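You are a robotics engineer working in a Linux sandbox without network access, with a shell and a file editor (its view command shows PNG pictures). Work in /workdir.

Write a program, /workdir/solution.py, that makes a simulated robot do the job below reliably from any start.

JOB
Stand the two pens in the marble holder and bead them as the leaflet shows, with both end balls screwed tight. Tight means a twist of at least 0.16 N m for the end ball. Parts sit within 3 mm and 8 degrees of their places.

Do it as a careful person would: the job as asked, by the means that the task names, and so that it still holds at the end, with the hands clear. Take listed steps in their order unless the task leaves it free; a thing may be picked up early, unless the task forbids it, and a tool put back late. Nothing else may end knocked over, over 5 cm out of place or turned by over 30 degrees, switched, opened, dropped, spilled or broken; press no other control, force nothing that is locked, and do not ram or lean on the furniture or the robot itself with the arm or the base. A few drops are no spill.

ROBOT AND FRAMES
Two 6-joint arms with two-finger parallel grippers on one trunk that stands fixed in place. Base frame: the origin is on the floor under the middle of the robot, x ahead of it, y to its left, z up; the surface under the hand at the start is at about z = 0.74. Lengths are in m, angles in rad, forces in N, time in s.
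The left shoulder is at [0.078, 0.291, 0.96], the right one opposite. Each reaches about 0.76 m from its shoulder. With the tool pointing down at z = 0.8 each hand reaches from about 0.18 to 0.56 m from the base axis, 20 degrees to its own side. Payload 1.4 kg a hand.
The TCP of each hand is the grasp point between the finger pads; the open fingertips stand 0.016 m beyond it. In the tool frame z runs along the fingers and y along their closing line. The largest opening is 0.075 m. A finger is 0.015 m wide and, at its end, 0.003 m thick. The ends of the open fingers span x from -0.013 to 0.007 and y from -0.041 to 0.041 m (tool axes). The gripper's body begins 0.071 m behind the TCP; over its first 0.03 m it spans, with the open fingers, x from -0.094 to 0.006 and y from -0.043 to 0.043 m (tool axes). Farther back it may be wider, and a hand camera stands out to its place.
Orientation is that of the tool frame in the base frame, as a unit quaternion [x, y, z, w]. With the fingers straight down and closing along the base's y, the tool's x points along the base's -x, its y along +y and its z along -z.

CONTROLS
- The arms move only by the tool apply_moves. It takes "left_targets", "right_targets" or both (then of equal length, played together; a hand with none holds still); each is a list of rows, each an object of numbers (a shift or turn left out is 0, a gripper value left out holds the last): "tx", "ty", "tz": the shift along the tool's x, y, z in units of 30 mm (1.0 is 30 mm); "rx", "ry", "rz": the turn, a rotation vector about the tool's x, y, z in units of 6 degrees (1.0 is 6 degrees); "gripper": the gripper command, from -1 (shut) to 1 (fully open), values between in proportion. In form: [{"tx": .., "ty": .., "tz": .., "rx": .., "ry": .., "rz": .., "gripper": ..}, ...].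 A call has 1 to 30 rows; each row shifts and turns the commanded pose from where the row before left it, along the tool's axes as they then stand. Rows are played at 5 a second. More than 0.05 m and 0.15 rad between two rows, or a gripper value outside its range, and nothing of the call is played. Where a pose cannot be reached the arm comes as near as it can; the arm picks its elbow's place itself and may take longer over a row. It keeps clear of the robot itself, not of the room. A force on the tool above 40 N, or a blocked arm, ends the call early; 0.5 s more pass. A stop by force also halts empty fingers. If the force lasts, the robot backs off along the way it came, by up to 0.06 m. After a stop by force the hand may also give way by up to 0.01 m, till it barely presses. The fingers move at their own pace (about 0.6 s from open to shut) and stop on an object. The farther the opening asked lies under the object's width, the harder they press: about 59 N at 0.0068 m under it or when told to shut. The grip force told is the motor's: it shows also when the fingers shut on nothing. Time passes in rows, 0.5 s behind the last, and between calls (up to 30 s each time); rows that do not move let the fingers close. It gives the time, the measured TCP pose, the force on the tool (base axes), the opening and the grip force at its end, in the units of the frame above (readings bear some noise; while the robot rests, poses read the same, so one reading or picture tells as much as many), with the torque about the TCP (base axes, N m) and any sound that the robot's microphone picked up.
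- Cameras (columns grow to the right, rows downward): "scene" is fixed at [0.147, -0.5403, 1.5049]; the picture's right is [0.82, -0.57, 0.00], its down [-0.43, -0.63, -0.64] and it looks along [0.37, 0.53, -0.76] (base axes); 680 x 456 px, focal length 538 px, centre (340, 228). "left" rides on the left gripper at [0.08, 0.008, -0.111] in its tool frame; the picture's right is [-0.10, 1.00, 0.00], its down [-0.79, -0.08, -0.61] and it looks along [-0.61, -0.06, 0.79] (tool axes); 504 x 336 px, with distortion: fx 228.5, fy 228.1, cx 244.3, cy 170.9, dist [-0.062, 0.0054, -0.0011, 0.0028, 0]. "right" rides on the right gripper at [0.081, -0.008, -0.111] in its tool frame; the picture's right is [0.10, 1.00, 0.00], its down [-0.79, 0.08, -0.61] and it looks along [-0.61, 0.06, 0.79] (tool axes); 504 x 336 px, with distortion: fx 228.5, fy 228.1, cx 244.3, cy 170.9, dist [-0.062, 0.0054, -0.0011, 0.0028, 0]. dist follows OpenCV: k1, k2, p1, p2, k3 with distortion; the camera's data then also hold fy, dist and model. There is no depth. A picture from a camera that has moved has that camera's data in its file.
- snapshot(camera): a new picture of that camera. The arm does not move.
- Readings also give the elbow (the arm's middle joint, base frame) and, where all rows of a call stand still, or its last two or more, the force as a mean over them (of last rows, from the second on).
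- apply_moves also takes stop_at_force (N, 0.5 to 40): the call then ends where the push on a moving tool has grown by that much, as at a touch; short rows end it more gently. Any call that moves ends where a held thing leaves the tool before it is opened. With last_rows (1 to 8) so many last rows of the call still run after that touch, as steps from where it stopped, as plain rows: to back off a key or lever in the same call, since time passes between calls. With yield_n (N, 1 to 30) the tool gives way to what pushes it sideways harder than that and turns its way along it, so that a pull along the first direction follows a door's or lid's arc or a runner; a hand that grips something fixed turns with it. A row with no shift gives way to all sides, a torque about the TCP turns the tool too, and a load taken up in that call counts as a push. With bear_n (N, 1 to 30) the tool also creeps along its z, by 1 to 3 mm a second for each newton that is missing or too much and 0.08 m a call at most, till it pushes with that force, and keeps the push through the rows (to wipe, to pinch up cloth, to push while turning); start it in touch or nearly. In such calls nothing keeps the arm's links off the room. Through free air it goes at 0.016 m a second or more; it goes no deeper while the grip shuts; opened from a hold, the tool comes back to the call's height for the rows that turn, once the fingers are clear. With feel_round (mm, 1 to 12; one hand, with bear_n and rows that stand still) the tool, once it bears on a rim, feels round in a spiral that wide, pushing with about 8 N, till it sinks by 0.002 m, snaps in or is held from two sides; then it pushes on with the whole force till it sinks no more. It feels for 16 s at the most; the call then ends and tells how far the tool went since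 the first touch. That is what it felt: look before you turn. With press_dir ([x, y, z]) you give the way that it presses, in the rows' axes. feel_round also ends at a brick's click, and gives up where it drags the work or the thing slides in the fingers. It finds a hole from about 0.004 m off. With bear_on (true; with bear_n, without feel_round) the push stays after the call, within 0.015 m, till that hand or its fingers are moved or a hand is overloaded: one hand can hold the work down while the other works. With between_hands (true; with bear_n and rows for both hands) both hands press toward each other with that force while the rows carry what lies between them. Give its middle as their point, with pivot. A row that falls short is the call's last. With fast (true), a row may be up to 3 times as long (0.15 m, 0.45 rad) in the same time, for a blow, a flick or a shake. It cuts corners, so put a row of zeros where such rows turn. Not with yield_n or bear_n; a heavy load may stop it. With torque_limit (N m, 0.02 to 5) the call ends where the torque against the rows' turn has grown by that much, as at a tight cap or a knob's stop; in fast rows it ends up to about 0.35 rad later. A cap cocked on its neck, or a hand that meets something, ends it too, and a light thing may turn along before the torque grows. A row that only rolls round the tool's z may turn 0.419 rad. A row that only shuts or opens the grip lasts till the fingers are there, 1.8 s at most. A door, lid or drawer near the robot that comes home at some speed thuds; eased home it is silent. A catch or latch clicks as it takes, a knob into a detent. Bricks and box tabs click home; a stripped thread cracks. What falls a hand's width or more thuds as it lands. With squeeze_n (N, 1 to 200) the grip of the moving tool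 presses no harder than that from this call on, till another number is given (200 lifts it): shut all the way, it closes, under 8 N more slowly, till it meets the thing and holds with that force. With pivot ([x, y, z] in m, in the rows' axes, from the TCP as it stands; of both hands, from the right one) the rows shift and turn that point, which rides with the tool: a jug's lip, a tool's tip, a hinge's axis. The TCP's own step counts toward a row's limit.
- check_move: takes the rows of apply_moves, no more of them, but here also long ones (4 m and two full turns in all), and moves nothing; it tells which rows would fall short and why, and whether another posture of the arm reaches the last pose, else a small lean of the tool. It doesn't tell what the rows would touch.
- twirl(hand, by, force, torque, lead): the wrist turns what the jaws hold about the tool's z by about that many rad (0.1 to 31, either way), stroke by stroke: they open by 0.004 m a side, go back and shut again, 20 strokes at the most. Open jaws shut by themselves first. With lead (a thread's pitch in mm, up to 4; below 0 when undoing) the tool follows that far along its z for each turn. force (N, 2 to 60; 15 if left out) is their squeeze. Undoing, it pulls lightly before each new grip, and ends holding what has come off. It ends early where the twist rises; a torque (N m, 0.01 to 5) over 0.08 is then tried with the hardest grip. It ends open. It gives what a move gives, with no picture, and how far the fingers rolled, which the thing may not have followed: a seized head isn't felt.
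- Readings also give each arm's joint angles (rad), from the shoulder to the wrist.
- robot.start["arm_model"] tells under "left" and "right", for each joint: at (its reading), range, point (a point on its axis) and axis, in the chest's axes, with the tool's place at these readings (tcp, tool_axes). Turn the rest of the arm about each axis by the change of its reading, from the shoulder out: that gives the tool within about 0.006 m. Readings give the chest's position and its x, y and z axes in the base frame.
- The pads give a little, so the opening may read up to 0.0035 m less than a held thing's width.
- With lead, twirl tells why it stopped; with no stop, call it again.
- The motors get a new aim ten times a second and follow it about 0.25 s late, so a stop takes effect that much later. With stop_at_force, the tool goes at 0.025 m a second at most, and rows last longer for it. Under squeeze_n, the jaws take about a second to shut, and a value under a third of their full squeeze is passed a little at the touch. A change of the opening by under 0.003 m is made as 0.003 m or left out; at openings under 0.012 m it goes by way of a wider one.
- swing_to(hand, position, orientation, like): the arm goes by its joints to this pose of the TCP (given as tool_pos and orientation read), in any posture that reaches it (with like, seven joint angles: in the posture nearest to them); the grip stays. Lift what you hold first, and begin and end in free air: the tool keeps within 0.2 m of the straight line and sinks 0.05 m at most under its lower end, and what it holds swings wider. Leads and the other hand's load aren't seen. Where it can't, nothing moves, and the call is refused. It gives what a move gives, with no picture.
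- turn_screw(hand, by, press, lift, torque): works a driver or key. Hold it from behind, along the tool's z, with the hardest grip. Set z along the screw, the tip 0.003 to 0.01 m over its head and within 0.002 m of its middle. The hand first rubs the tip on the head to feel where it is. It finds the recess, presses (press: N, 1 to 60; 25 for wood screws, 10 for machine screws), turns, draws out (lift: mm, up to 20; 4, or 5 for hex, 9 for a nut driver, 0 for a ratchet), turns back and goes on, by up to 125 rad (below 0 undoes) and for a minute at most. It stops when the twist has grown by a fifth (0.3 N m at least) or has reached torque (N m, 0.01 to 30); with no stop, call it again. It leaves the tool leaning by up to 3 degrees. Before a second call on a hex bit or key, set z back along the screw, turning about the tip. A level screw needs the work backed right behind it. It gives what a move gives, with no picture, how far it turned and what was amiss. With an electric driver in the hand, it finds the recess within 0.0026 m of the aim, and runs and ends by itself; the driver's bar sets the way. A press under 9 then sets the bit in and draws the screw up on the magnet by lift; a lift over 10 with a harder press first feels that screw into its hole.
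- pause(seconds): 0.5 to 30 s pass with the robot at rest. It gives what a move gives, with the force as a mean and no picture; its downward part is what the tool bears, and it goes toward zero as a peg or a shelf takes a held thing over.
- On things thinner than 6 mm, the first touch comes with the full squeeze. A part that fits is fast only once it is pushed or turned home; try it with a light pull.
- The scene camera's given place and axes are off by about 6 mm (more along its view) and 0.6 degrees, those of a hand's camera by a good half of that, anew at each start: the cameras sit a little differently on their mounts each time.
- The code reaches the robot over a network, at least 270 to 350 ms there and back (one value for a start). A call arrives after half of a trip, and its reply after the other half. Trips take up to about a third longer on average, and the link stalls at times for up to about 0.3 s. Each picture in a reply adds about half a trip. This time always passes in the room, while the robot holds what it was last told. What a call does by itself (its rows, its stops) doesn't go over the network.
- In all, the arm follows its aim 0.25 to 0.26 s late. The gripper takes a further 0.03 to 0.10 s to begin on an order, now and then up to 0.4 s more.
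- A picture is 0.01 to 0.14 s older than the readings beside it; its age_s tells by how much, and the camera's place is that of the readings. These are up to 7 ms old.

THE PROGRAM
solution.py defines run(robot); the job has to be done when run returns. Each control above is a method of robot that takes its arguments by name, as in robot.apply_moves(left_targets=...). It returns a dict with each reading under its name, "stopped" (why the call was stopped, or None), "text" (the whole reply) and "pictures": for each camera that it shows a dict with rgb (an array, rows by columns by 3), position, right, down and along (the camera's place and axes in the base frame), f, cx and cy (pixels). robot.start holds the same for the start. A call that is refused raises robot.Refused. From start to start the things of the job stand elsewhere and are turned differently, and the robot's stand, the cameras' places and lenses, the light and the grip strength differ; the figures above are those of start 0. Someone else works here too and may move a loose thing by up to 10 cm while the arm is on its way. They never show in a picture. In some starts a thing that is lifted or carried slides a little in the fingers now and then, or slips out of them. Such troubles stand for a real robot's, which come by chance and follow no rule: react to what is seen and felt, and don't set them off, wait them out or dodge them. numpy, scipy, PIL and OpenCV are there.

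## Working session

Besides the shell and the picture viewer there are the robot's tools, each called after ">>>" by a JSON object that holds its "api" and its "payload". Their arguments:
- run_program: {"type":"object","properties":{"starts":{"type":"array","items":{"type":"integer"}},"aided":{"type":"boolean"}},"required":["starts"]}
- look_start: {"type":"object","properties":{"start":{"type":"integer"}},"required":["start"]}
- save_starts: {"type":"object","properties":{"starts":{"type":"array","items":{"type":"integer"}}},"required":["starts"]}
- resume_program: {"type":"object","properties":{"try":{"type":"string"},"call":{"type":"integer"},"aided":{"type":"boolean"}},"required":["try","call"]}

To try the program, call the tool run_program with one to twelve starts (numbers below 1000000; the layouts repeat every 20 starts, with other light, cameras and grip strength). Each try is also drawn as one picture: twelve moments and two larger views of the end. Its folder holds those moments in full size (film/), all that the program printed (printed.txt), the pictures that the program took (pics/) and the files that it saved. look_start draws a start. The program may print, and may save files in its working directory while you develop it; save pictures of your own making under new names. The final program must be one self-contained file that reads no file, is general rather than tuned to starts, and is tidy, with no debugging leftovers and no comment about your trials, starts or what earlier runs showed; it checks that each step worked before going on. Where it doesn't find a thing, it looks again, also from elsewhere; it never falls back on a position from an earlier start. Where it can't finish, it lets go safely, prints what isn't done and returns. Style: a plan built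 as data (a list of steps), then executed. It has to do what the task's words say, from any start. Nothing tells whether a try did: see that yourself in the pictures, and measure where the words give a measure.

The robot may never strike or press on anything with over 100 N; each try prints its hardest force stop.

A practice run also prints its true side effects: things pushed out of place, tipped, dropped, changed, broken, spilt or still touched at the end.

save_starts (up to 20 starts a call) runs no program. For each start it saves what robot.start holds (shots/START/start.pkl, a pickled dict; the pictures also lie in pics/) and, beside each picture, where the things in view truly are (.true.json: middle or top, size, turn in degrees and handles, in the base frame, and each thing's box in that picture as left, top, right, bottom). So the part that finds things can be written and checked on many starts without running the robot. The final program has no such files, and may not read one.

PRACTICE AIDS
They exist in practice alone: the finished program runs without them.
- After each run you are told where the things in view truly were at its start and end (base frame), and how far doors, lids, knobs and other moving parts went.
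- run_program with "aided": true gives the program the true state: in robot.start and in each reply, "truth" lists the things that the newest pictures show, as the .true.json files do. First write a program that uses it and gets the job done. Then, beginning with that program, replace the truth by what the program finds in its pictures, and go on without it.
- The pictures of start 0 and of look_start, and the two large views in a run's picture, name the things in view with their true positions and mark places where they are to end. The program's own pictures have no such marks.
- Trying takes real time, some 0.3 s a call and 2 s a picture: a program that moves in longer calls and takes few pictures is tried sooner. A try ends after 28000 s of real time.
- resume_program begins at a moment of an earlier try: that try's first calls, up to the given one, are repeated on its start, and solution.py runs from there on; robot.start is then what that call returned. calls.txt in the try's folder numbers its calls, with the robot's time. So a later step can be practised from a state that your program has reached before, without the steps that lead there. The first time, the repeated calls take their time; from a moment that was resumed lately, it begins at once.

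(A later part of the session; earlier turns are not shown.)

```bash
cd /workdir; cat src/p8_job.py; cat src/p6_look.py
```

```text
# ----------------------------------------------------------------------------------------------
# The job
# ----------------------------------------------------------------------------------------------

ATTEMPTS = 8
AWKWARD = 2.0  # from this cost of a grasp on, it may pay to move the bead first
LEFT, RIGHT = 1, -1


class Job(Hands):
    """The steps of the plan. Each can be begun anew after trouble, and goes on from where it had got to."""

    def __init__(self, robot):
        super().__init__(robot)
        self.holder_shifted = False

    def find_hidden(self):
        """Search, behind the holder first, for the beads that the survey did not show."""
        for name, kind in KINDS.items():
            while name not in SPARES and sum(bead.name == name for bead in self.scene.beads) < kind.wanted:
                self.last_seen = self.scene.holder.middle + [0.06, 0, 0]
                self.search_bead(name)

    def bring_holder_in_reach(self):
        """Leave the holder where it is, unless the job cannot be done with it there."""
        now = self.planner.hardship(self.scene.holder_pose())
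        note("hardship", now)
        if self.holder_shifted or now < HOPELESS:
            return
        self.put_back()
        shift = self.planner.holder_shift()
        note("shift", shift and (shift.pose - self.scene.holder_pose(), shift.cost))
        if shift and shift.cost < now - HOPELESS / 2:
            self.shift_holder(shift)
            self.holder_shifted = True
            self.check_holder()

    def clear_the_way(self):
        """Move the parts that the hands could no longer get at once the pens stand."""
        needed = self.scene.needed_beads()
        bearable = [max(self.planner.picking_cost(bead) + 0.3, 0.7) for bead in needed]
        with self.scene.holder_at(self.scene.holder_pose(), finished=True):
            barred = [bead for bead, cost in zip(needed, bearable) if self.planner.picking_cost(bead) > cost]
            threading = [self.planner.threading_pitches(self.scene.pens["gold"], bead.name) for bead in barred]
        for barred_bead, costs in zip(barred, threading):
            bead = self.locate_bead(barred_bead.name, barred_bead.middle)
            transfer = self.planner.transfer(bead, costs)
            note("barred", bead.name, bool(transfer))
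            if transfer:
                self.move_bead(bead, transfer)

    def hole_on(self, side):
        """The hole that is on the robot's left or right, or the one that is still free."""
        taken = [pen.hole for pen in self.scene.pens.values() if pen.hole]
        return -taken[0] if taken else side * (1 if self.scene.holder.axes[1, 0] > 0 else -1)

    def stand(self, name, side):
        camera = self.arms[0]
        if name not in self.scene.pens or not self.scene.pens[name].hole:
            if not self.held:
                pen = self.locate_pen(name)
                grasp = self.planner.pen_grasp(pen, self.hole_on(side))
                if not grasp:
                    raise NoRoom(f"the {name} pen is out of reach")
                self.pick_pen(pen, grasp)
            camera = self.insert_pen(self.hole_on(side))
        if not self.confirm(self.scene.pens[name], camera):
            del self.scene.pens[name]
            raise Trouble(f"the {name} pen does not stand in the holder")

    def move_bead(self, bead, transfer):
        self.pick_bead(bead, transfer.pick)
        self.put_down(transfer.put.axes, transfer.place)

    def fetch(self, name, pen):
        """Pick up a bead so that it can be threaded, setting it down elsewhere first if need be."""
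        threading = self.planner.threading_pitches(pen, name)
        for _ in range(4):
            bead = self.locate_bead(name, self.scene.holder.middle)
            grasp = self.planner.bead_grasp(bead, bead.middle, threading) if bead.axis[2] > 0.99 else None
            transfer = None if grasp and grasp.cost < AWKWARD else self.planner.transfer(bead, threading)
            note("fetch", grasp and grasp.cost, transfer and transfer.cost)
            if not grasp and not transfer:
                raise NoRoom(f"the {name} is out of reach")
            if cheapest([grasp, transfer]) is grasp:
                return self.pick_bead(bead, grasp)
            self.move_bead(bead, transfer)
        raise Trouble(f"the {name} will not stand upright")

    def thread(self, pen_name, name, place):
        """Put a bead or end ball on a pen, on top of as many others as its place says."""
        pen, camera = self.scene.pens[pen_name], self.arms[0]
        if len(pen.beads) == place:
            if not self.held:
                self.fetch(name, pen)
            camera = self.slip_on(pen)
        if not self.confirm(pen, camera):
            pen.beads.pop()
            raise Trouble(f"the {name} is not on the {pen_name} pen")

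    def tighten(self, pen_name):
        pen = self.scene.pens[pen_name]
        self.check_holder()
        plan = self.planner.screwing(pen)
        if not plan:
            raise NoRoom(f"the hands cannot both get at the {pen_name} pen")
        self.screw_down(pen, plan)

    def inspect(self):
        self.check_holder()
        for pen in self.scene.pens.values():
            if not self.confirm(pen, self.arms[0]):
                raise Trouble(f"the {pen.name} pen does not look as it should")

    def free_hands(self):
        """Draw both hands out of close quarters, the upper one first, and see if they still hold a part."""
        self.motion.call("pause", seconds=0.5)
        if self.held and not self.still_held():
            self.release()
        for arm in sorted(self.arms, key=lambda arm: -arm.pose()[0][2]):
            self.withdraw(arm)

    def put_back(self):
        if self.held:
            self.put_down(*self.origin)

    def recover(self):
        """Get ready for another attempt. A part stays in the hand only if the holder was the trouble."""
        self.free_hands()
        self.park_both()
        if self.scene.table:
            if not self.check_holder():
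                self.put_back()
            self.bring_holder_in_reach()

    def attempt(self, step):
        """Carry out a step, with further attempts after trouble. Tells whether it is done.

        Pictures that show too little for a fit count as trouble, too.
        """
        self.planner.begin_anew()
        for number in range(ATTEMPTS):
            self.tidy_up()
            note("STEP", step.action.__name__, *step.arguments)
            try:
                if number:
                    self.recover()
                step.action(self, *step.arguments)
                return True
            except (Trouble, ValueError, IndexError) as trouble:
                note(None if isinstance(trouble, Trouble) else "ERROR", __import__("traceback").format_exc())
                print(f"Trouble: {trouble}.")
                self.planner.learn_from(trouble)
        return False

    def stand_clear(self):
        """Put back whatever is held and take both hands away, as far as that can safely be done."""
        for action in (self.free_hands, self.put_back, self.park_both):
            try:
                action()
            except Trouble as trouble:
                print(f"Trouble: {trouble}.")


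class Step(NamedTuple):
    """A line of the plan. If a vital one cannot be done, the job ends there."""
    text: str
    action: Callable
    arguments: tuple = ()
    vital: bool = True


BEADS = {"gold": ("pink round", "white disc", "green melon", "white disc", "pink round"),
         "purple": ("teal round", "yellow hexagon", "brown barrel", "orange hexagon")}
PLAN = [
    Step("find the parts", Job.survey),
    Step("find the holder", Job.check_holder),
    Step("find the parts that lie hidden", Job.find_hidden, vital=False),
    Step("have the holder within reach", Job.bring_holder_in_reach),
    Step("move parts that the pens would bar", Job.clear_the_way, vital=False),
    Step("stand the gold pen in the holder", Job.stand, ("gold", LEFT)),
    Step("stand the purple pen in the holder", Job.stand, ("purple", RIGHT)),
    *(Step(f"thread bead {place + 1} of the {pen} pen ({bead})", Job.thread, (pen, bead, place))
      for pen, beads in BEADS.items() for place, bead in enumerate(beads)),
    Step("set an end ball on the gold pen", Job.thread, ("gold", "end ball", len(BEADS["gold"]))),
    Step("screw the gold pen's end ball tight", Job.tighten, ("gold",), vital=False),
    Step("set an end ball on the purple pen", Job.thread, ("purple", "end ball", len(BEADS["purple"]))),
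    Step("screw the purple pen's end ball tight", Job.tighten, ("purple",)),
    Step("see that both pens look as in the leaflet", Job.inspect),
]


def run(robot):
    job, undone = Job(robot), list(PLAN)
    try:
        for step in PLAN:
            if job.attempt(step):
                undone.remove(step)
            elif step.vital:
                break
            else:
                job.stand_clear()
    finally:
        job.stand_clear()
        if undone:
            print("Not done: " + "; ".join(step.text for step in undone) + ".")
        else:
            print("Both pens stand beaded in the holder, with their end balls tight.")


# ----------------------------------------------------------------------------------------------
# Looking
# ----------------------------------------------------------------------------------------------


class Observer:
    """Takes pictures, and keeps the calibration and the scene up to date with them."""

    def __init__(self, robot):
        self.motion = Motion(robot)
        self.arms = self.motion.arms
        self.calibration = Calibration(self.arms)
        self.scene = Scene(self.calibration)
        self.planner = Planner(self.motion, self.scene)
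        self.last_seen = HANDY

    def obstacles(self, *but):
        return self.scene.obstacles(*but) if self.scene.table else [UNKNOWN_TABLE]

    def route(self, arm, q):
        """A path to a posture that, if it can, also stays out of where a moved thing may be."""
        path = self.motion.route(arm, q, self.obstacles(), self.scene.keep_out) if self.scene.keep_out else None
        return self.motion.route(arm, q, self.obstacles()) if path is None else path

    def go(self, arm, q, pace=FAST):
        path = self.route(arm, q)
        if path is None:
            raise Trouble(f"the {arm.name} arm has no clear way")
        self.motion.follow(arm, path, pace)

    def park(self, arm):
        q = posture(arm, *PARKED)
        if np.abs(q - arm.q).max() > 0.08:
            self.go(arm, q)

    def park_both(self):
        """Park the upper hand first. If the other one is in its way, park that one first."""
        upper, lower = sorted(self.arms, key=lambda arm: -arm.pose()[0][2])
        with suppress(Trouble):
            self.park(upper)
        self.park(lower)
        self.park(upper)

    def open_wide(self, arm):
        if arm.width < FULLY_OPEN - 0.005 and not len(arm.load):
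            self.motion.grip(arm, FULLY_OPEN)

    def snap(self, arm):
        picture = self.motion.call("snapshot", camera=arm.name)["pictures"][arm.name]
        arm.note_mount(picture)
        self.calibration.views.append(View(arm, self.motion.other(arm), picture))
        return self.calibration.views[-1]

    def look(self, arm, *but):
        """Take a picture and refine the calibration with the lying beads that it shows."""
        view = self.snap(arm)
        for bead in self.scene.beads:
            if bead not in but:
                self.scene.sight(view, bead, 0.004)
        self.calibration.adjust()
        return view

    def look_at(self, target, distance, elevation=1.0, earlier=(), *but):
        """A picture of a place from above, from another side than the earlier pictures."""
        ways = [unit(view.eye - target) for view in earlier]
        for arm, q in self.planner.outlooks(target, distance, elevation, ways, self.scene.screens(*but)):
            self.park(self.motion.other(arm))
            path = self.route(arm, q)
            if path is not None:
                with suppress(FallsShort):
                    self.motion.follow(arm, path, FAST)
                self.open_wide(arm)
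                return self.look(arm, *but)
        raise Trouble("no camera can be brought to look there")

    def survey(self):
        """Look over the table with both cameras, calibrate the arms and find what is there."""
        self.park_both()
        views = []
        for arm in self.arms:
            own = []
            for pose in SURVEY:
                self.go(arm, posture(arm, *pose))
                own.append(self.snap(arm))
            self.park(arm)
            views += own
        self.make_sense_of(views)

    def make_sense_of(self, views):
        scene, calibration = self.scene, self.calibration
        for arm in self.arms:
            own = [view for view in views if view.arm is arm]
            arm.error[:] = 0
            arm.error[LENS_SHIFT] = arm.expected_error[LENS_SHIFT] = fit_mount(own)
            for view in own:
                view.place()
            arm.table_tone += table_tone(own)
        scene.pens, calibration.marks = {}, []
        calibration.bootstrap(views)
        for _ in range(2):
            scene.beads, calibration.marks = [], []
            scene.find_holder(views)
            scene.find_furnishing(views)
            for name in PEN_TONES:
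                if name not in scene.pens:
                    scene.find_pen(name, views)
            scene.find_beads(views, [name for name, kind in KINDS.items() for _ in range(kind.wanted)])
            miss = calibration.adjust(4)
        for bead in sorted(scene.beads, key=lambda bead: -len(bead.mark.sightings)):
            if bead in scene.beads:
                scene.drop_doubles(bead)
        note("survey", miss, len(scene.beads), [len(bead.mark.sightings) for bead in scene.beads])
        if miss > 1.5 or len(scene.beads) < 8:
            scene.table = None
            raise Trouble("the pictures of the table do not agree")

    def tidy_up(self):
        for view in self.calibration.views:
            view.forget()

    def look_round(self, target, distance, count, *but):
        views = []
        for _ in range(count):
            views.append(self.look_at(target, distance, 1.0, views, *but))
        return views

    def search(self, near, find):
        """Look round a place, then over the whole table, till find(views, area) has a result to give."""
        everywhere = np.stack(grid([0.3, 0.5], [-0.28, -0.06, 0.16, 0.34], [TABLE]), -1)
        for place in [near] + sorted(everywhere, key=lambda place: norm(place - near)):
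            self.tidy_up()
            try:
                views = self.look_round(np.r_[place[:2], TABLE], 0.3, 3)
            except Trouble:
                continue
            found = find(views, place[:2] + np.array([[-0.17], [0.17]]))
            if found:
                return found
        raise Trouble("it is nowhere to be seen")

    def check_holder(self):
        """Look where the holder is, keeping clear of wherever it may be. Tells if it has been moved."""
        scene, old = self.scene, self.scene.holder
        tall = any(pen.hole for pen in scene.pens.values())
        scene.keep_out = [Box(old.middle, (0.12, 0.09, 0.14 if tall else 0.02), old.axes, 0.02)
                          if old else UNKNOWN_TABLE]
        try:
            pose = scene.track_holder(self.look_at(old.middle + HOLDER_HALF[2] * UP, 0.26), 0.39) if old else None
            if pose is None:
                self.search(old.middle if old else HANDY, scene.find_holder)
            else:
                scene.set_holder(pose)
        finally:
            scene.keep_out = []
        return not old or np.abs(scene.holder.distance(old.corners())).max() > 0.005

    def confirm(self, pen, camera):
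        """Whether a pen is seen standing with its newest part, by this camera or else from elsewhere."""
        views = [self.snap(camera)]
        while True:
            screens = self.scene.screens(pen)
            shares = pen_tints(views[-1], pen, screens)
            bare = bool(pen.beads) and pen.beads[-1] != "end ball" and bead_lead(views[-1], pen, screens) < 0.16
            note("confirm", views[-1].arm.name, shares, bare)
            if shares[-1] > 0.6 and np.nanmean(shares) > 0.6 and not bare:
                return True
            if len(views) == 4:
                return False
            if len(views) == 1:
                self.check_holder()
            views.append(self.look_at(pen.at(pen.stack_top()), 0.2, 0.4, views, pen))

    def locate_pen(self, name):
        """Look closely at a lying pen, and search for it if it is not where it was."""
        scene = self.scene
        near = scene.pens[name].at(-0.02) if name in scene.pens else self.last_seen
        for _ in range(3):
            if name in scene.pens:
                near = scene.pens[name].at(-0.02)
                views = self.look_round(near, 0.22, 2)
                if scene.find_pen(name, views, near[:2] + np.array([[-0.08], [0.08]]), scene.pens.pop(name).axis):
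                    return scene.pens[name]
            self.search(near, lambda views, area: scene.find_pen(name, views, area))
        raise Trouble(f"the {name} pen cannot be made out")

    def examine(self, bead):
        """Look closely at a lying bead for its place and its axis. False if it is not there."""
        scene, views, fit = self.scene, [], None
        bead.mark = scene.new_mark(bead.middle)
        for elevation in (1.15, 0.7, 1.3, 0.9):
            views.append(self.look_at(bead.middle, 0.18, elevation, views, bead))
            if scene.sight(views[-1], bead, 0.008):
                self.calibration.adjust()
            if len(views) - len(bead.mark.sightings) > 1:
                break
            fit = scene.fit_axis(bead, views) if len(bead.mark.sightings) > 1 else None
            if fit and fit[2] > 0.02:
                break
        if not fit:
            return False
        bead.mark.sightings.clear()
        bead.mark, bead.axis = scene.new_mark(fit[0]), fit[1]
        for view in views:
            scene.sight(view, bead, 0.002)
        scene.drop_doubles(bead)
        self.calibration.adjust()
        note("examined", bead.name, bead.middle, bead.axis, fit[2], len(views))
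        return True

    def locate_bead(self, name, wanted_at):
        """The lying bead of this kind nearest to a place, closely looked at. It is searched for if need be."""
        scene = self.scene
        bead = min((bead for bead in scene.beads if bead.name == name),
                   key=lambda bead: norm(bead.middle - wanted_at), default=None)
        if bead:
            if self.examine(bead):
                return bead
            scene.beads.remove(bead)
            self.last_seen = bead.middle
        return self.search_bead(name)

    def search_bead(self, name):
        """Search for a bead of this kind that is not among the known ones."""
        scene = self.scene
        scene.decoys = []
        for _ in range(4):
            bead, = self.search(self.last_seen, lambda views, area: scene.find_beads(views, [name], area))
            if self.examine(bead):
                return bead
            scene.beads.remove(bead)
            scene.decoys += bead.boxes()
        raise Trouble(f"the {name} cannot be made out")
```

```bash
cd /workdir; cat src/p1_core.py
```

```text
"""Stand two pens in the marble holder, bead them as the leaflet shows and screw on the end balls.

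The arms' readings are several degrees off, so the program first surveys the table with both hand
cameras and fits the arms' errors and the places of the parts to those pictures. It then works
through PLAN. Every step looks again before it acts, checks its result and is repeated if need be.
"""
from contextlib import contextmanager, suppress
from dataclasses import dataclass, field, replace
from functools import cached_property
from itertools import product
from typing import Callable, NamedTuple

import cv2
import numpy as np
from scipy.optimize import linear_sum_assignment
from scipy.spatial.transform import Rotation

cv2.setNumThreads(1)


class Trouble(Exception):
    """A step could not be done, or did not have the effect that it should have."""


class FallsShort(Trouble):
    """An arm did not get to a pose."""


class NoRoom(Trouble):
    """No pose was found in which a hand can do something."""


# ----------------------------------------------------------------------------------------------
# Geometry
# ----------------------------------------------------------------------------------------------

TABLE = 0.74
UP = np.array([0.0, 0.0, 1.0])


def dot(a, b):
    return np.einsum("...i,...i", a, b)


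def norm(v):
    return np.sqrt(dot(v, v))


def unit(v):
    return v / np.maximum(norm(v), 1e-12)[..., None]


def largest(v):
    return np.maximum(np.maximum(v[..., 0], v[..., 1]), v[..., 2])


def level(angle):
    """The horizontal unit vector with this heading."""
    return np.stack([np.cos(angle), np.sin(angle), np.zeros_like(angle)], -1)


def heading_of(v):
    return np.arctan2(v[..., 1], v[..., 0])


def turn(vector):
    """Rotation matrices from rotation vectors."""
    vector = np.asarray(vector, float)
    return Rotation.from_rotvec(vector.reshape(-1, 3)).as_matrix().reshape(vector.shape + (3,))


def turn_vector(matrix):
    return Rotation.from_matrix(matrix).as_rotvec()


def attitude(heading, pitch, roll=0.0):
    """Tool axes (columns), from radians. All zero is fingers down; pitch tips them ahead."""
    heading, pitch, roll = (np.asarray(a, float)[..., None]
                            for a in np.broadcast_arrays(heading, pitch, roll))
    ahead = level(heading[..., 0])
    left = np.cross(UP, ahead)
    side = np.cos(roll) * left + np.sin(roll) * UP
    down = np.sin(roll) * left - np.cos(roll) * UP
    z = np.cos(pitch) * down + np.sin(pitch) * ahead
    return np.stack([np.cross(side, z), side, z], -1)


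def frame_along(z):
    """Some axes (columns) whose third one is z."""
    x = unit(np.cross(z, [1.0, 0.0, 0.0] if abs(z[2]) > 0.7 else UP))
    return np.stack([x, np.cross(z, x), z], -1)


def grid(*values):
    """All combinations of the given values, as one flat array for each argument."""
    return [a.ravel() for a in np.meshgrid(*values, indexing="ij")]


def degrees_from(first, last, step):
    return np.radians(np.arange(first, last + 1e-6, step))


@dataclass(eq=False)
class Box:
    """An obstacle: a box with rounded edges, which makes it a ball or a rod if it is thin."""
    middle: np.ndarray
    half: tuple
    axes: np.ndarray = field(default_factory=lambda: np.eye(3))
    radius: float = 0.0

    def distance(self, points):
        beyond = np.abs((points - self.middle) @ self.axes) - self.half
        return norm(np.maximum(beyond, 0)) + np.minimum(largest(beyond), 0) - self.radius

    def corners(self):
        return self.middle + (np.stack(grid(*[[-1, 1]] * 3), -1) * self.half) @ self.axes.T

    def hides(self, eye, points):
        """Whether the box lies between the eye and the points."""
        start, way = (eye - self.middle) @ self.axes, (points - eye) @ self.axes + 1e-9
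        half = np.copysign(np.add(self.half, self.radius), way)
        enter, leave = largest((-half - start) / way), -largest((start - half) / way)
        return (enter < leave) & (enter < 1) & (leave > 0)


# ----------------------------------------------------------------------------------------------
# Arms
# ----------------------------------------------------------------------------------------------

SHOULDER_OUT, UPPER_ARM, FOREARM, FOREARM_BEND, WRIST = 0.02, 0.26407, 0.25226, 0.24004, 0.074
TCP_FROM_WRIST = np.array([0.04403, 0.0, 0.16636])
JOINTS = [0, 1, 3, 4, 5, 6]
MID_POSTURE = np.array([0.5, 0.2, 1.8, 0.9, 1.57, 0.0])
FULLY_OPEN = 0.075
ROBOT_STAND = Box(np.array([-0.1, 0.0, 0.81]), (0.258, 0.6, 0.048))

# The hand as balls in the tool frame: x, z and radius for a finger; x, y, z and radius for the rest.
FINGER_BALLS = np.array([
    [0.003, 0.014, 0.002], [-0.005, 0.014, 0.002],
    [0.002, 0.005, 0.003], [-0.005, 0.005, 0.003], [-0.012, 0.005, 0.003],
    [0.001, -0.006, 0.004], [-0.010, -0.006, 0.004], [-0.020, -0.006, 0.004],
    [0.000, -0.018, 0.005], [-0.015, -0.018, 0.005], [-0.029, -0.018, 0.005],
    [-0.003, -0.034, 0.009], [-0.022, -0.034, 0.008], [-0.042, -0.036, 0.007],
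    [-0.008, -0.056, 0.014], [-0.035, -0.056, 0.013], [-0.060, -0.052, 0.011],
    [-0.084, -0.056, 0.010]])
PALM_BALLS = np.array(
    [[x, y, -0.086, 0.019] for x in (-0.011, -0.044, -0.077) for y in (-0.026, 0.0, 0.026)]
    + [[-0.044, 0, -0.125, 0.036], [-0.044, 0, -0.166, 0.042],
       [0.01, 0, -0.122, 0.011], [0.032, 0, -0.122, 0.011], [0.054, 0, -0.122, 0.011],
       [0.083, 0, -0.122, 0.018]])
MOTOR_OUT, MOTOR_RADIUS, LINK_RADIUS = 0.068, 0.042, 0.047

# What the readings leave out, as slices of an arm's error vector, and how large each part may be.
# The joints' errors are their six offsets, then their sags under load, then their gains.
JOINT_ERRORS = slice(0, 18)
BASE_TURN, BASE_SHIFT, LENS_TURN, LENS_SHIFT = (slice(i, i + 3) for i in (18, 21, 24, 27))
ERROR_SPREAD = np.r_[[0.02] * 3, [0.05] * 3, [0.003] * 3, [0.015] * 3, [0.012] * 6,
                     [0.015] * 3, [0.008] * 3, [0.005] * 3, [0.0005] * 3]


class Arm:
    """One arm: its kinematics, the errors of its readings and its present state.

    Joint vectors are always as read. Poses are true ones unless their name says 'read'.
    """

    def __init__(self, name, start):
        self.name = name
        self.side = 1 if name == "right" else -1
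        self.base = np.array([0.06, -0.3 * self.side, 0.96])
        self.low, self.high = np.array(start["arm_model"][name]["range"])[JOINTS].T
        self.error = np.zeros(len(ERROR_SPREAD))
        self.expected_error = np.zeros(len(ERROR_SPREAD))
        self.table_tone = np.zeros(3, np.float32)
        self.load = np.zeros((0, 4))
        self.mounts = []
        self.read(start)
        self.aim = self.q.copy()
        self.note_mount(start["pictures"][name])

    def read(self, reply):
        """Take over the readings of a reply."""
        axes = self.chain(np.array(reply[f"{self.name}_joint angles"])[JOINTS])[1]
        self.q = self.solve(np.array(reply[f"{self.name}_tool_pos"]), axes)[0]
        self.width = reply[f"{self.name}_gripper_width"]
        self.squeeze = reply[f"{self.name}_grasp_force"]
        note(setattr(self, "force", np.array(reply[f"{self.name}_wrist_force"])), setattr(self, "torque", np.array(reply[f"{self.name}_wrist_torque"])))

    def note_mount(self, picture):
        """Average where the pictures' data put the camera in the tool frame."""
        point, axes = self.chain(self.q)[:2]
        lens = np.stack([picture[key] for key in ("right", "down", "along")], -1)
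        self.mounts.append(np.r_[axes.T @ (picture["position"] - point), turn_vector(axes.T @ lens)])
        mean = np.mean(self.mounts, 0)
        self.mount_read = mean[:3], turn(mean[3:])

    def chain(self, q):
        """Forward kinematics: the TCP, the tool's axes, and each joint's point and axis."""
        q = np.asarray(q, float)
        out = level(self.side * q[..., 0])
        across = np.cross(UP, out)

        def link(angle):
            return np.sin(angle)[..., None] * out + np.cos(angle)[..., None] * UP

        tilt = q[..., 1:4].sum(-1)
        shoulder = self.base + SHOULDER_OUT * out
        elbow = shoulder + UPPER_ARM * link(q[..., 1])
        knuckle = elbow + FOREARM * link(q[..., 1] + q[..., 2] - FOREARM_BEND)
        wrist = knuckle + WRIST * link(tilt)
        swing, spin = self.side * (np.pi / 2 - q[..., 4:5]), self.side * q[..., 5:6]
        hinge = link(tilt + np.pi / 2)
        z = np.cos(swing) * link(tilt) + np.sin(swing) * across
        x = np.cos(spin) * hinge + np.sin(spin) * np.cross(z, hinge)
        axes = np.stack([x, np.cross(z, x), z], -1)
        points = np.stack([self.base + 0 * out, shoulder, elbow, knuckle, wrist, wrist], -2)
        pivots = np.stack([self.side * UP + 0 * out, across, across, across,
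                           self.side * hinge, self.side * z], -2)
        return wrist + axes @ TCP_FROM_WRIST, axes, points, pivots

    def solve(self, point, axes):
        """Inverse kinematics: the joints, and how far (rad) they stay from their limits."""
        wrist = point - axes @ TCP_FROM_WRIST - self.base
        bearing = heading_of(wrist)
        out = level(bearing)
        x, y, z = np.moveaxis(np.broadcast_to(axes, wrist.shape + (3,)), -1, 0)
        tilt = np.arctan2(dot(z, out), z[..., 2]) % (2 * np.pi)
        far = norm(wrist[..., :2]) - SHOULDER_OUT - WRIST * np.sin(tilt)
        high = wrist[..., 2] - WRIST * np.cos(tilt)
        cosine = (far**2 + high**2 - UPPER_ARM**2 - FOREARM**2) / (2 * UPPER_ARM * FOREARM)
        bend = np.arccos(np.clip(cosine, -1, 1))
        lift = np.arctan2(far, high) - np.arctan2(FOREARM * np.sin(bend),
                                                  UPPER_ARM + FOREARM * np.cos(bend))
        hinge = np.cos(tilt)[..., None] * out - np.sin(tilt)[..., None] * UP
        swing = np.arcsin(np.clip(dot(z, np.cross(UP, out)), -1, 1))
        q = np.stack([self.side * bearing, lift, bend + FOREARM_BEND,
                      tilt - lift - bend - FOREARM_BEND, np.pi / 2 - self.side * swing,
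                      self.side * np.arctan2(-dot(y, hinge), dot(x, hinge))], -1)
        slack = np.minimum(np.minimum(q - self.low, self.high - q).min(-1), bend - 0.25)
        return q, np.minimum(slack, 1.3 - np.abs(swing))

    def error_terms(self, q):
        """What the offset, the sag and the gain of each joint are multiplied by."""
        tcp, _, points, pivots = self.chain(q)
        shoulder, elbow, knuckle, wrist = (points[..., i, :] for i in (1, 2, 3, 4))
        masses = [((shoulder + elbow) / 2, 1.4, 2), ((elbow + knuckle) / 2, 1.0, 3),
                  ((knuckle + wrist) / 2, 0.45, 4), (wrist, 0.4, 5), (0.6 * wrist + 0.4 * tcp, 0.7, 6)]
        weight = sum(-9.81 * mass * (np.arange(6) < carried_by)
                     * np.cross(pivots, middle[..., None, :] - points)[..., 2]
                     for middle, mass, carried_by in masses)
        return np.stack([np.ones_like(weight), weight, q - MID_POSTURE], -2)

    def joint_error(self, q):
        return (self.error_terms(q) * self.error[JOINT_ERRORS].reshape(3, 6)).sum(-2)

    def true_chain(self, q):
        """Like chain, but where the arm truly is at these readings."""
        tcp, axes, points, pivots = self.chain(q + self.joint_error(q))
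        skew, base = turn(self.error[BASE_TURN]), self.base + self.error[BASE_SHIFT]
        return ((tcp - self.base) @ skew.T + base, skew @ axes,
                (points - self.base) @ skew.T + base, pivots @ skew.T)

    def pose(self, q=None):
        return self.true_chain(self.q if q is None else q)[:2]

    def joints_for(self, point, axes):
        """The readings that put the tool at a true pose, and their distance from the limits."""
        skew = turn(self.error[BASE_TURN])
        true, slack = self.solve((point - self.base - self.error[BASE_SHIFT]) @ skew + self.base,
                                 skew.T @ axes)
        q = true - self.joint_error(true - self.joint_error(true))
        room = np.minimum(np.minimum(q - self.low, self.high - q).min(-1),
                          q[..., 2] - FOREARM_BEND - 0.25)
        return q, np.minimum(room, slack + 0.1)

    def mount(self):
        """The camera's true place and axes in the tool frame."""
        point, axes = self.mount_read
        skew = turn(self.error[LENS_TURN])
        return skew @ point + self.error[LENS_SHIFT], skew @ axes

    def camera(self, q):
        tcp, axes = self.pose(q)
        point, lens = self.mount()
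        return tcp + axes @ point, axes @ lens

    def sight(self, q, rays, points):
        """By how much (rad) the rays of pictures taken at q miss these points, and how that
        changes with the points and with the arm's errors."""
        tcp, axes, joints, pivots = self.true_chain(q)
        shift, lens = self.mount()
        reach = points - tcp - axes @ shift
        first = unit(np.cross(rays, [0.0, 1.0, 0.0]))
        across = np.stack([first, np.cross(rays, first)], -2) @ np.swapaxes(axes @ lens, -1, -2)
        by_point = across / norm(reach)[:, None, None]
        by_joint = np.cross(pivots, points[:, None] - joints)[:, None] * self.error_terms(q)[..., None]
        fixed, tool = np.broadcast_to(np.eye(3), axes.shape), np.swapaxes(axes, -1, -2)
        moves = np.concatenate([by_joint.reshape(len(points), -1, 3),
                                np.cross(fixed, (points - self.base)[:, None]), fixed,
                                np.cross(tool, (points - tcp)[:, None]), tool], 1)
        return dot(by_point, reach[:, None]), by_point, -by_point @ np.swapaxes(moves, -1, -2)

    def hand_balls(self, width):
        """The hand and its load as rows of x, y, z (tool frame) and radius."""
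        x, z, radius = FINGER_BALLS.T
        fingers = [np.stack([x, sign * (width / 2 + radius), z, radius], -1) for sign in (-1, 1)]
        return np.vstack(fingers + [PALM_BALLS, self.load])

    def balls(self, chain, width):
        """Middles and radii of balls that fill the hand, the wrist's motor and the forearm."""
        tcp, axes, points, pivots = chain
        hand = self.hand_balls(width)
        share = np.linspace(0, 1, 5)[:, None]
        forearm = points[..., 3:4, :] * (1 - share) + points[..., 2:3, :] * share
        motor = points[..., 4:5, :] - MOTOR_OUT * self.side * pivots[..., 4:5, :]
        middles = tcp[..., None, :] + hand[:, :3] @ np.swapaxes(axes, -1, -2)
        return np.concatenate([middles, motor, forearm], -2), np.r_[hand[:, 3], MOTOR_RADIUS, [LINK_RADIUS] * 5]

    def self_clearance(self, q, width, other, other_q=None, other_width=None):
        """Room (m) to the stand, the arms' bases, the own upper arm and the other arm.

        The robot itself goes by the readings, so the hands' bodies also keep apart as read.
        """
        chain = self.chain(q)
        middles, radii = self.balls(chain, width)
        room = (ROBOT_STAND.distance(middles) - radii).min(-1) - 0.007
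        hand, shoulder = middles[..., :-5, :], chain[2][..., 1:2, :]
        for start, way, radius in ((shoulder, chain[2][..., 2:3, :] - shoulder, 0.065),
                                   (self.base, -0.1 * UP, 0.065), (other.base, -0.1 * UP, 0.08)):
            share = np.clip(dot(hand - start, way) / dot(way, way), 0, 1)[..., None]
            room = np.minimum(room, (norm(hand - start - share * way) - radii[:-5]).min(-1) - radius)
        other_q = other.q if other_q is None else other_q
        for ours, chain, first in ((middles, other.chain(other_q), 2 * len(FINGER_BALLS)),
                                   (self.balls(self.true_chain(q), width)[0], other.true_chain(other_q), 0)):
            theirs, their_radii = (part[first:] for part in other.balls(chain, other_width or other.width))
            ours = ours[..., first:, :]
            squares = dot(ours, ours)[..., None] + dot(theirs, theirs) - 2 * ours @ theirs.T
            gaps = np.sqrt(np.maximum(squares, 0)) - radii[first:, None] - their_radii
            margins = np.where(radii[first:, None] + their_radii > 0.025, 0.008, 0.002)
            room = np.minimum(room, (gaps - margins).min((-1, -2)))
        return room

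    def clearance(self, q, width, obstacles):
        """Room (m) to the table and the obstacles, less a margin that grows away from the tips."""
        middles, radii = self.balls(self.true_chain(q), width)
        reach = norm(self.hand_balls(0)[:, :3] - [0, 0, 0.014])
        radii = radii + np.r_[np.minimum(0.04 * reach, 0.006), 0.006, [0.01] * 5]
        room = (middles[..., 2] - TABLE - radii).min(-1)
        flat, size = middles.reshape(-1, 3), np.tile(radii, room.size)
        gaps = np.full(len(flat), np.inf)
        for box in obstacles:
            extent = np.abs(box.axes) @ box.half + box.radius + 0.03
            near = np.flatnonzero(flat[:, 2] - size < box.middle[2] + extent[2])
            near = near[(np.abs(flat[near, :2] - box.middle[:2]) < extent[:2] + size[near, None]).all(-1)]
            gaps[near] = np.minimum(gaps[near], box.distance(flat[near]) - size[near])
        return np.minimum(np.minimum(room, 0.03), gaps.reshape(middles.shape[:-1]).min(-1))


# ----------------------------------------------------------------------------------------------
# Motion
# ----------------------------------------------------------------------------------------------

ROW_KEYS = ("tx", "ty", "tz", "rx", "ry", "rz")
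ROW_UNITS = np.r_[[0.03] * 3, [np.radians(6)] * 3]
FAST, STEADY, SLOW, CREEP = 1.0, 0.6, 0.25, 0.05


def way_up(point):
    """The way up from a place, per unit of height. Beside the robot's stand it leans away from that."""
    return UP + [np.clip(10 * (0.21 - point[0]), 0, 0.4), 0, 0]


class Motion:
    """Drives the arms along paths that are given in joint readings."""

    def __init__(self, robot):
        self.robot = robot
        self.arms = [Arm(name, robot.start) for name in ("left", "right")]

    def other(self, arm):
        return self.arms[arm is self.arms[0]]

    def call(self, control, **arguments):
        try:
            reply = getattr(self.robot, control)(**arguments)
        except self.robot.Refused as refusal:
            raise Trouble(f"the robot refused {control}: {refusal}") from None
        for arm in self.arms if control not in ("snapshot", "check_move") else ():
            arm.read(reply)
        return reply

    @staticmethod
    def rows(arm, path, pace):
        """Rows that shift the arm's aim as the path runs, easing out at its end, and the last aim."""
        fine = np.vstack([np.linspace(a, b, int(np.abs(b - a).max() / 0.02) + 2)[:-1]
                          for a, b in zip(path, path[1:])] + [path[-1]])
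        tcp, axes = arm.chain(fine)[:2]
        swing = norm(turn_vector(np.swapaxes(axes[:-1], 1, 2) @ axes[1:]))
        cost = np.max([norm(np.diff(tcp, axis=0)) / 0.036, swing / 0.115,
                       np.abs(np.diff(fine, axis=0)).max(1) / 0.15], 0) / pace
        spent = np.r_[0, np.cumsum(cost + 1e-9)]
        brake = 0.25 * (spent[-1] > 1)
        marks = np.r_[np.linspace(0, spent[-1] - brake, int(spent[-1] - brake) + 2), [spent[-1]] * bool(brake)]
        aims = np.stack([np.interp(marks, spent, joint) for joint in fine.T], -1) + arm.aim - path[0]
        tcp, axes = arm.chain(aims)[:2]
        back = np.swapaxes(axes[:-1], 1, 2)
        steps = np.c_[dot(back, np.diff(tcp, axis=0)[:, None]), turn_vector(back @ axes[1:])] / ROW_UNITS
        return [dict(zip(ROW_KEYS, step)) for step in steps.tolist()], aims[-1]

    def can_follow(self, arm, path):
        """Ask the robot if it can follow a short path of joints."""
        rows = self.rows(arm, np.vstack([arm.q, path]), FAST)[0]
        return "fall short" not in self.call("check_move", **{f"{arm.name}_targets": rows[:30]})["text"]

    def follow(self, arm, path, pace=STEADY, start=None, **limits):
        """Move along a path of joints. Stop at a limit of force or torque, and tell if it did."""
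        rows, arm.aim = self.rows(arm, np.vstack([arm.q if start is None else start, path]), pace)
        limits = {name: value for name, value in limits.items() if value}
        for first in range(0, len(rows), 30):
            reply = self.call("apply_moves", **{f"{arm.name}_targets": rows[first:first + 30]}, **limits)
            short = "out of reach" in reply["text"]
            if reply["stopped"] or short:
                note("stopped", reply["stopped"])
                arm.aim = arm.q.copy()
                if short:
                    raise FallsShort(f"the {arm.name} arm falls short")
                if not limits:
                    raise Trouble(f"the {arm.name} arm {reply['stopped']}")
                return True
        return False

    def slide(self, arm, point, axes=None, pace=SLOW, touch=0):
        """Move the tool along a straight line. The touch allows for a stretched arm's greater friction."""
        begin, old = arm.pose()
        swing = np.zeros(3) if axes is None else turn_vector(axes @ old.T)
        count = int(max(norm(point - begin) / 0.01, norm(swing) / 0.08)) + 1
        share = np.arange(1, count + 1)[:, None] / count
        path, slack = arm.joints_for(begin + share * (point - begin), turn(share * swing) @ old)
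        if slack.min() < -0.05:
            raise FallsShort(f"the {arm.name} arm cannot reach along the line")
        stretch = np.clip(0.7 / (path[-1, 2] - FOREARM_BEND), 1, 1.6)
        return self.follow(arm, path, pace, stop_at_force=float(touch * stretch))

    def settle(self, arm, point, tolerance=0.0005):
        """Nudge the tool till the readings put it at a point. Its height matters less."""
        for _ in range(6):
            tcp = arm.pose()[0]
            if norm((point - tcp) * [1, 1, 0.5]) < tolerance:
                break
            self.slide(arm, tcp + (0.7 if norm(point - tcp) < 0.003 else 1) * (point - tcp))

    def grip(self, arm, width, squeeze=200):
        row = {"gripper": 2 * width / FULLY_OPEN - 1}
        self.call("apply_moves", **{f"{arm.name}_targets": [row]}, squeeze_n=squeeze)

    def room(self, arm, q, zones):
        """The room that an arm has to the robot itself and to each of some lists of obstacles."""
        return np.array([arm.self_clearance(q, arm.width, self.other(arm))]
                        + [arm.clearance(q, arm.width, zone) for zone in zones if zone])

    @staticmethod
    def retreats(arm, q):
        """Postures above and behind the given one, drawn in or out if the arm needs it."""
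        point, axes = arm.pose(q)
        ways = np.array([[0.04, 0], [0.09, 0], [0.15, 0], [0, 0.07], [0.08, 0.1]]) @ [way_up(point), -axes[:, 2]]
        inward = np.array([0, 0.03, -0.03, 0.06, 0.1])[:, None] * unit((arm.base - point) * [1, 1, 0])
        options, slack = arm.joints_for(point + ways[:, None] + inward, axes)
        return [row[np.argmax(able)] for row, able in zip(options, slack > 0.05) if able.any()] or [q]

    def route(self, arm, goal, *zones):
        """A path of joints to the goal that keeps well clear of everything, or the next best, or None.

        Where an end of the path lies close to a zone or within it, the room has to grow from there.
        """
        begin, end = self.room(arm, np.array([arm.q, goal]), zones).T[..., None]
        chance, tight = np.random.default_rng(0), []
        first, last = self.retreats(arm, arm.q), self.retreats(arm, goal)
        vias = [[]] + [[q] for q in first + last] + [[a, b] for a in first for b in last]
        vias.sort(key=lambda via: norm(np.diff([arm.q] + via + [goal], axis=0)).sum())
        vias += [[chance.choice(first), np.clip((arm.q + goal) / 2 + chance.normal([0, -0.3, 0, 0, 0, 0], 0.3),
                                                arm.low + 0.3, arm.high - 0.3), chance.choice(last)]
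                 for _ in range(40)]
        for via in vias:
            stops = [arm.q] + via + [goal]
            path = np.vstack([np.linspace(a, b, int(np.abs(b - a).max() / 0.025) + 2)[1:]
                              for a, b in zip(stops, stops[1:])])
            gone = np.cumsum(norm(np.diff(arm.chain(np.vstack([arm.q, path]))[0], axis=0)))
            wanted = np.minimum(begin + 0.15 * gone, end + 0.15 * (gone[-1] - gone)) - 0.002
            room = self.room(arm, path, zones)
            lack = (np.minimum(wanted, 0.013) - room).max()
            if lack <= 0:
                return path
            if (room > np.minimum(wanted - 0.002, 0.004)).all():
                tight.append((lack + 0.01 * gone[-1], path))
        return min(tight, key=lambda option: option[0], default=(0, None))[1]
```

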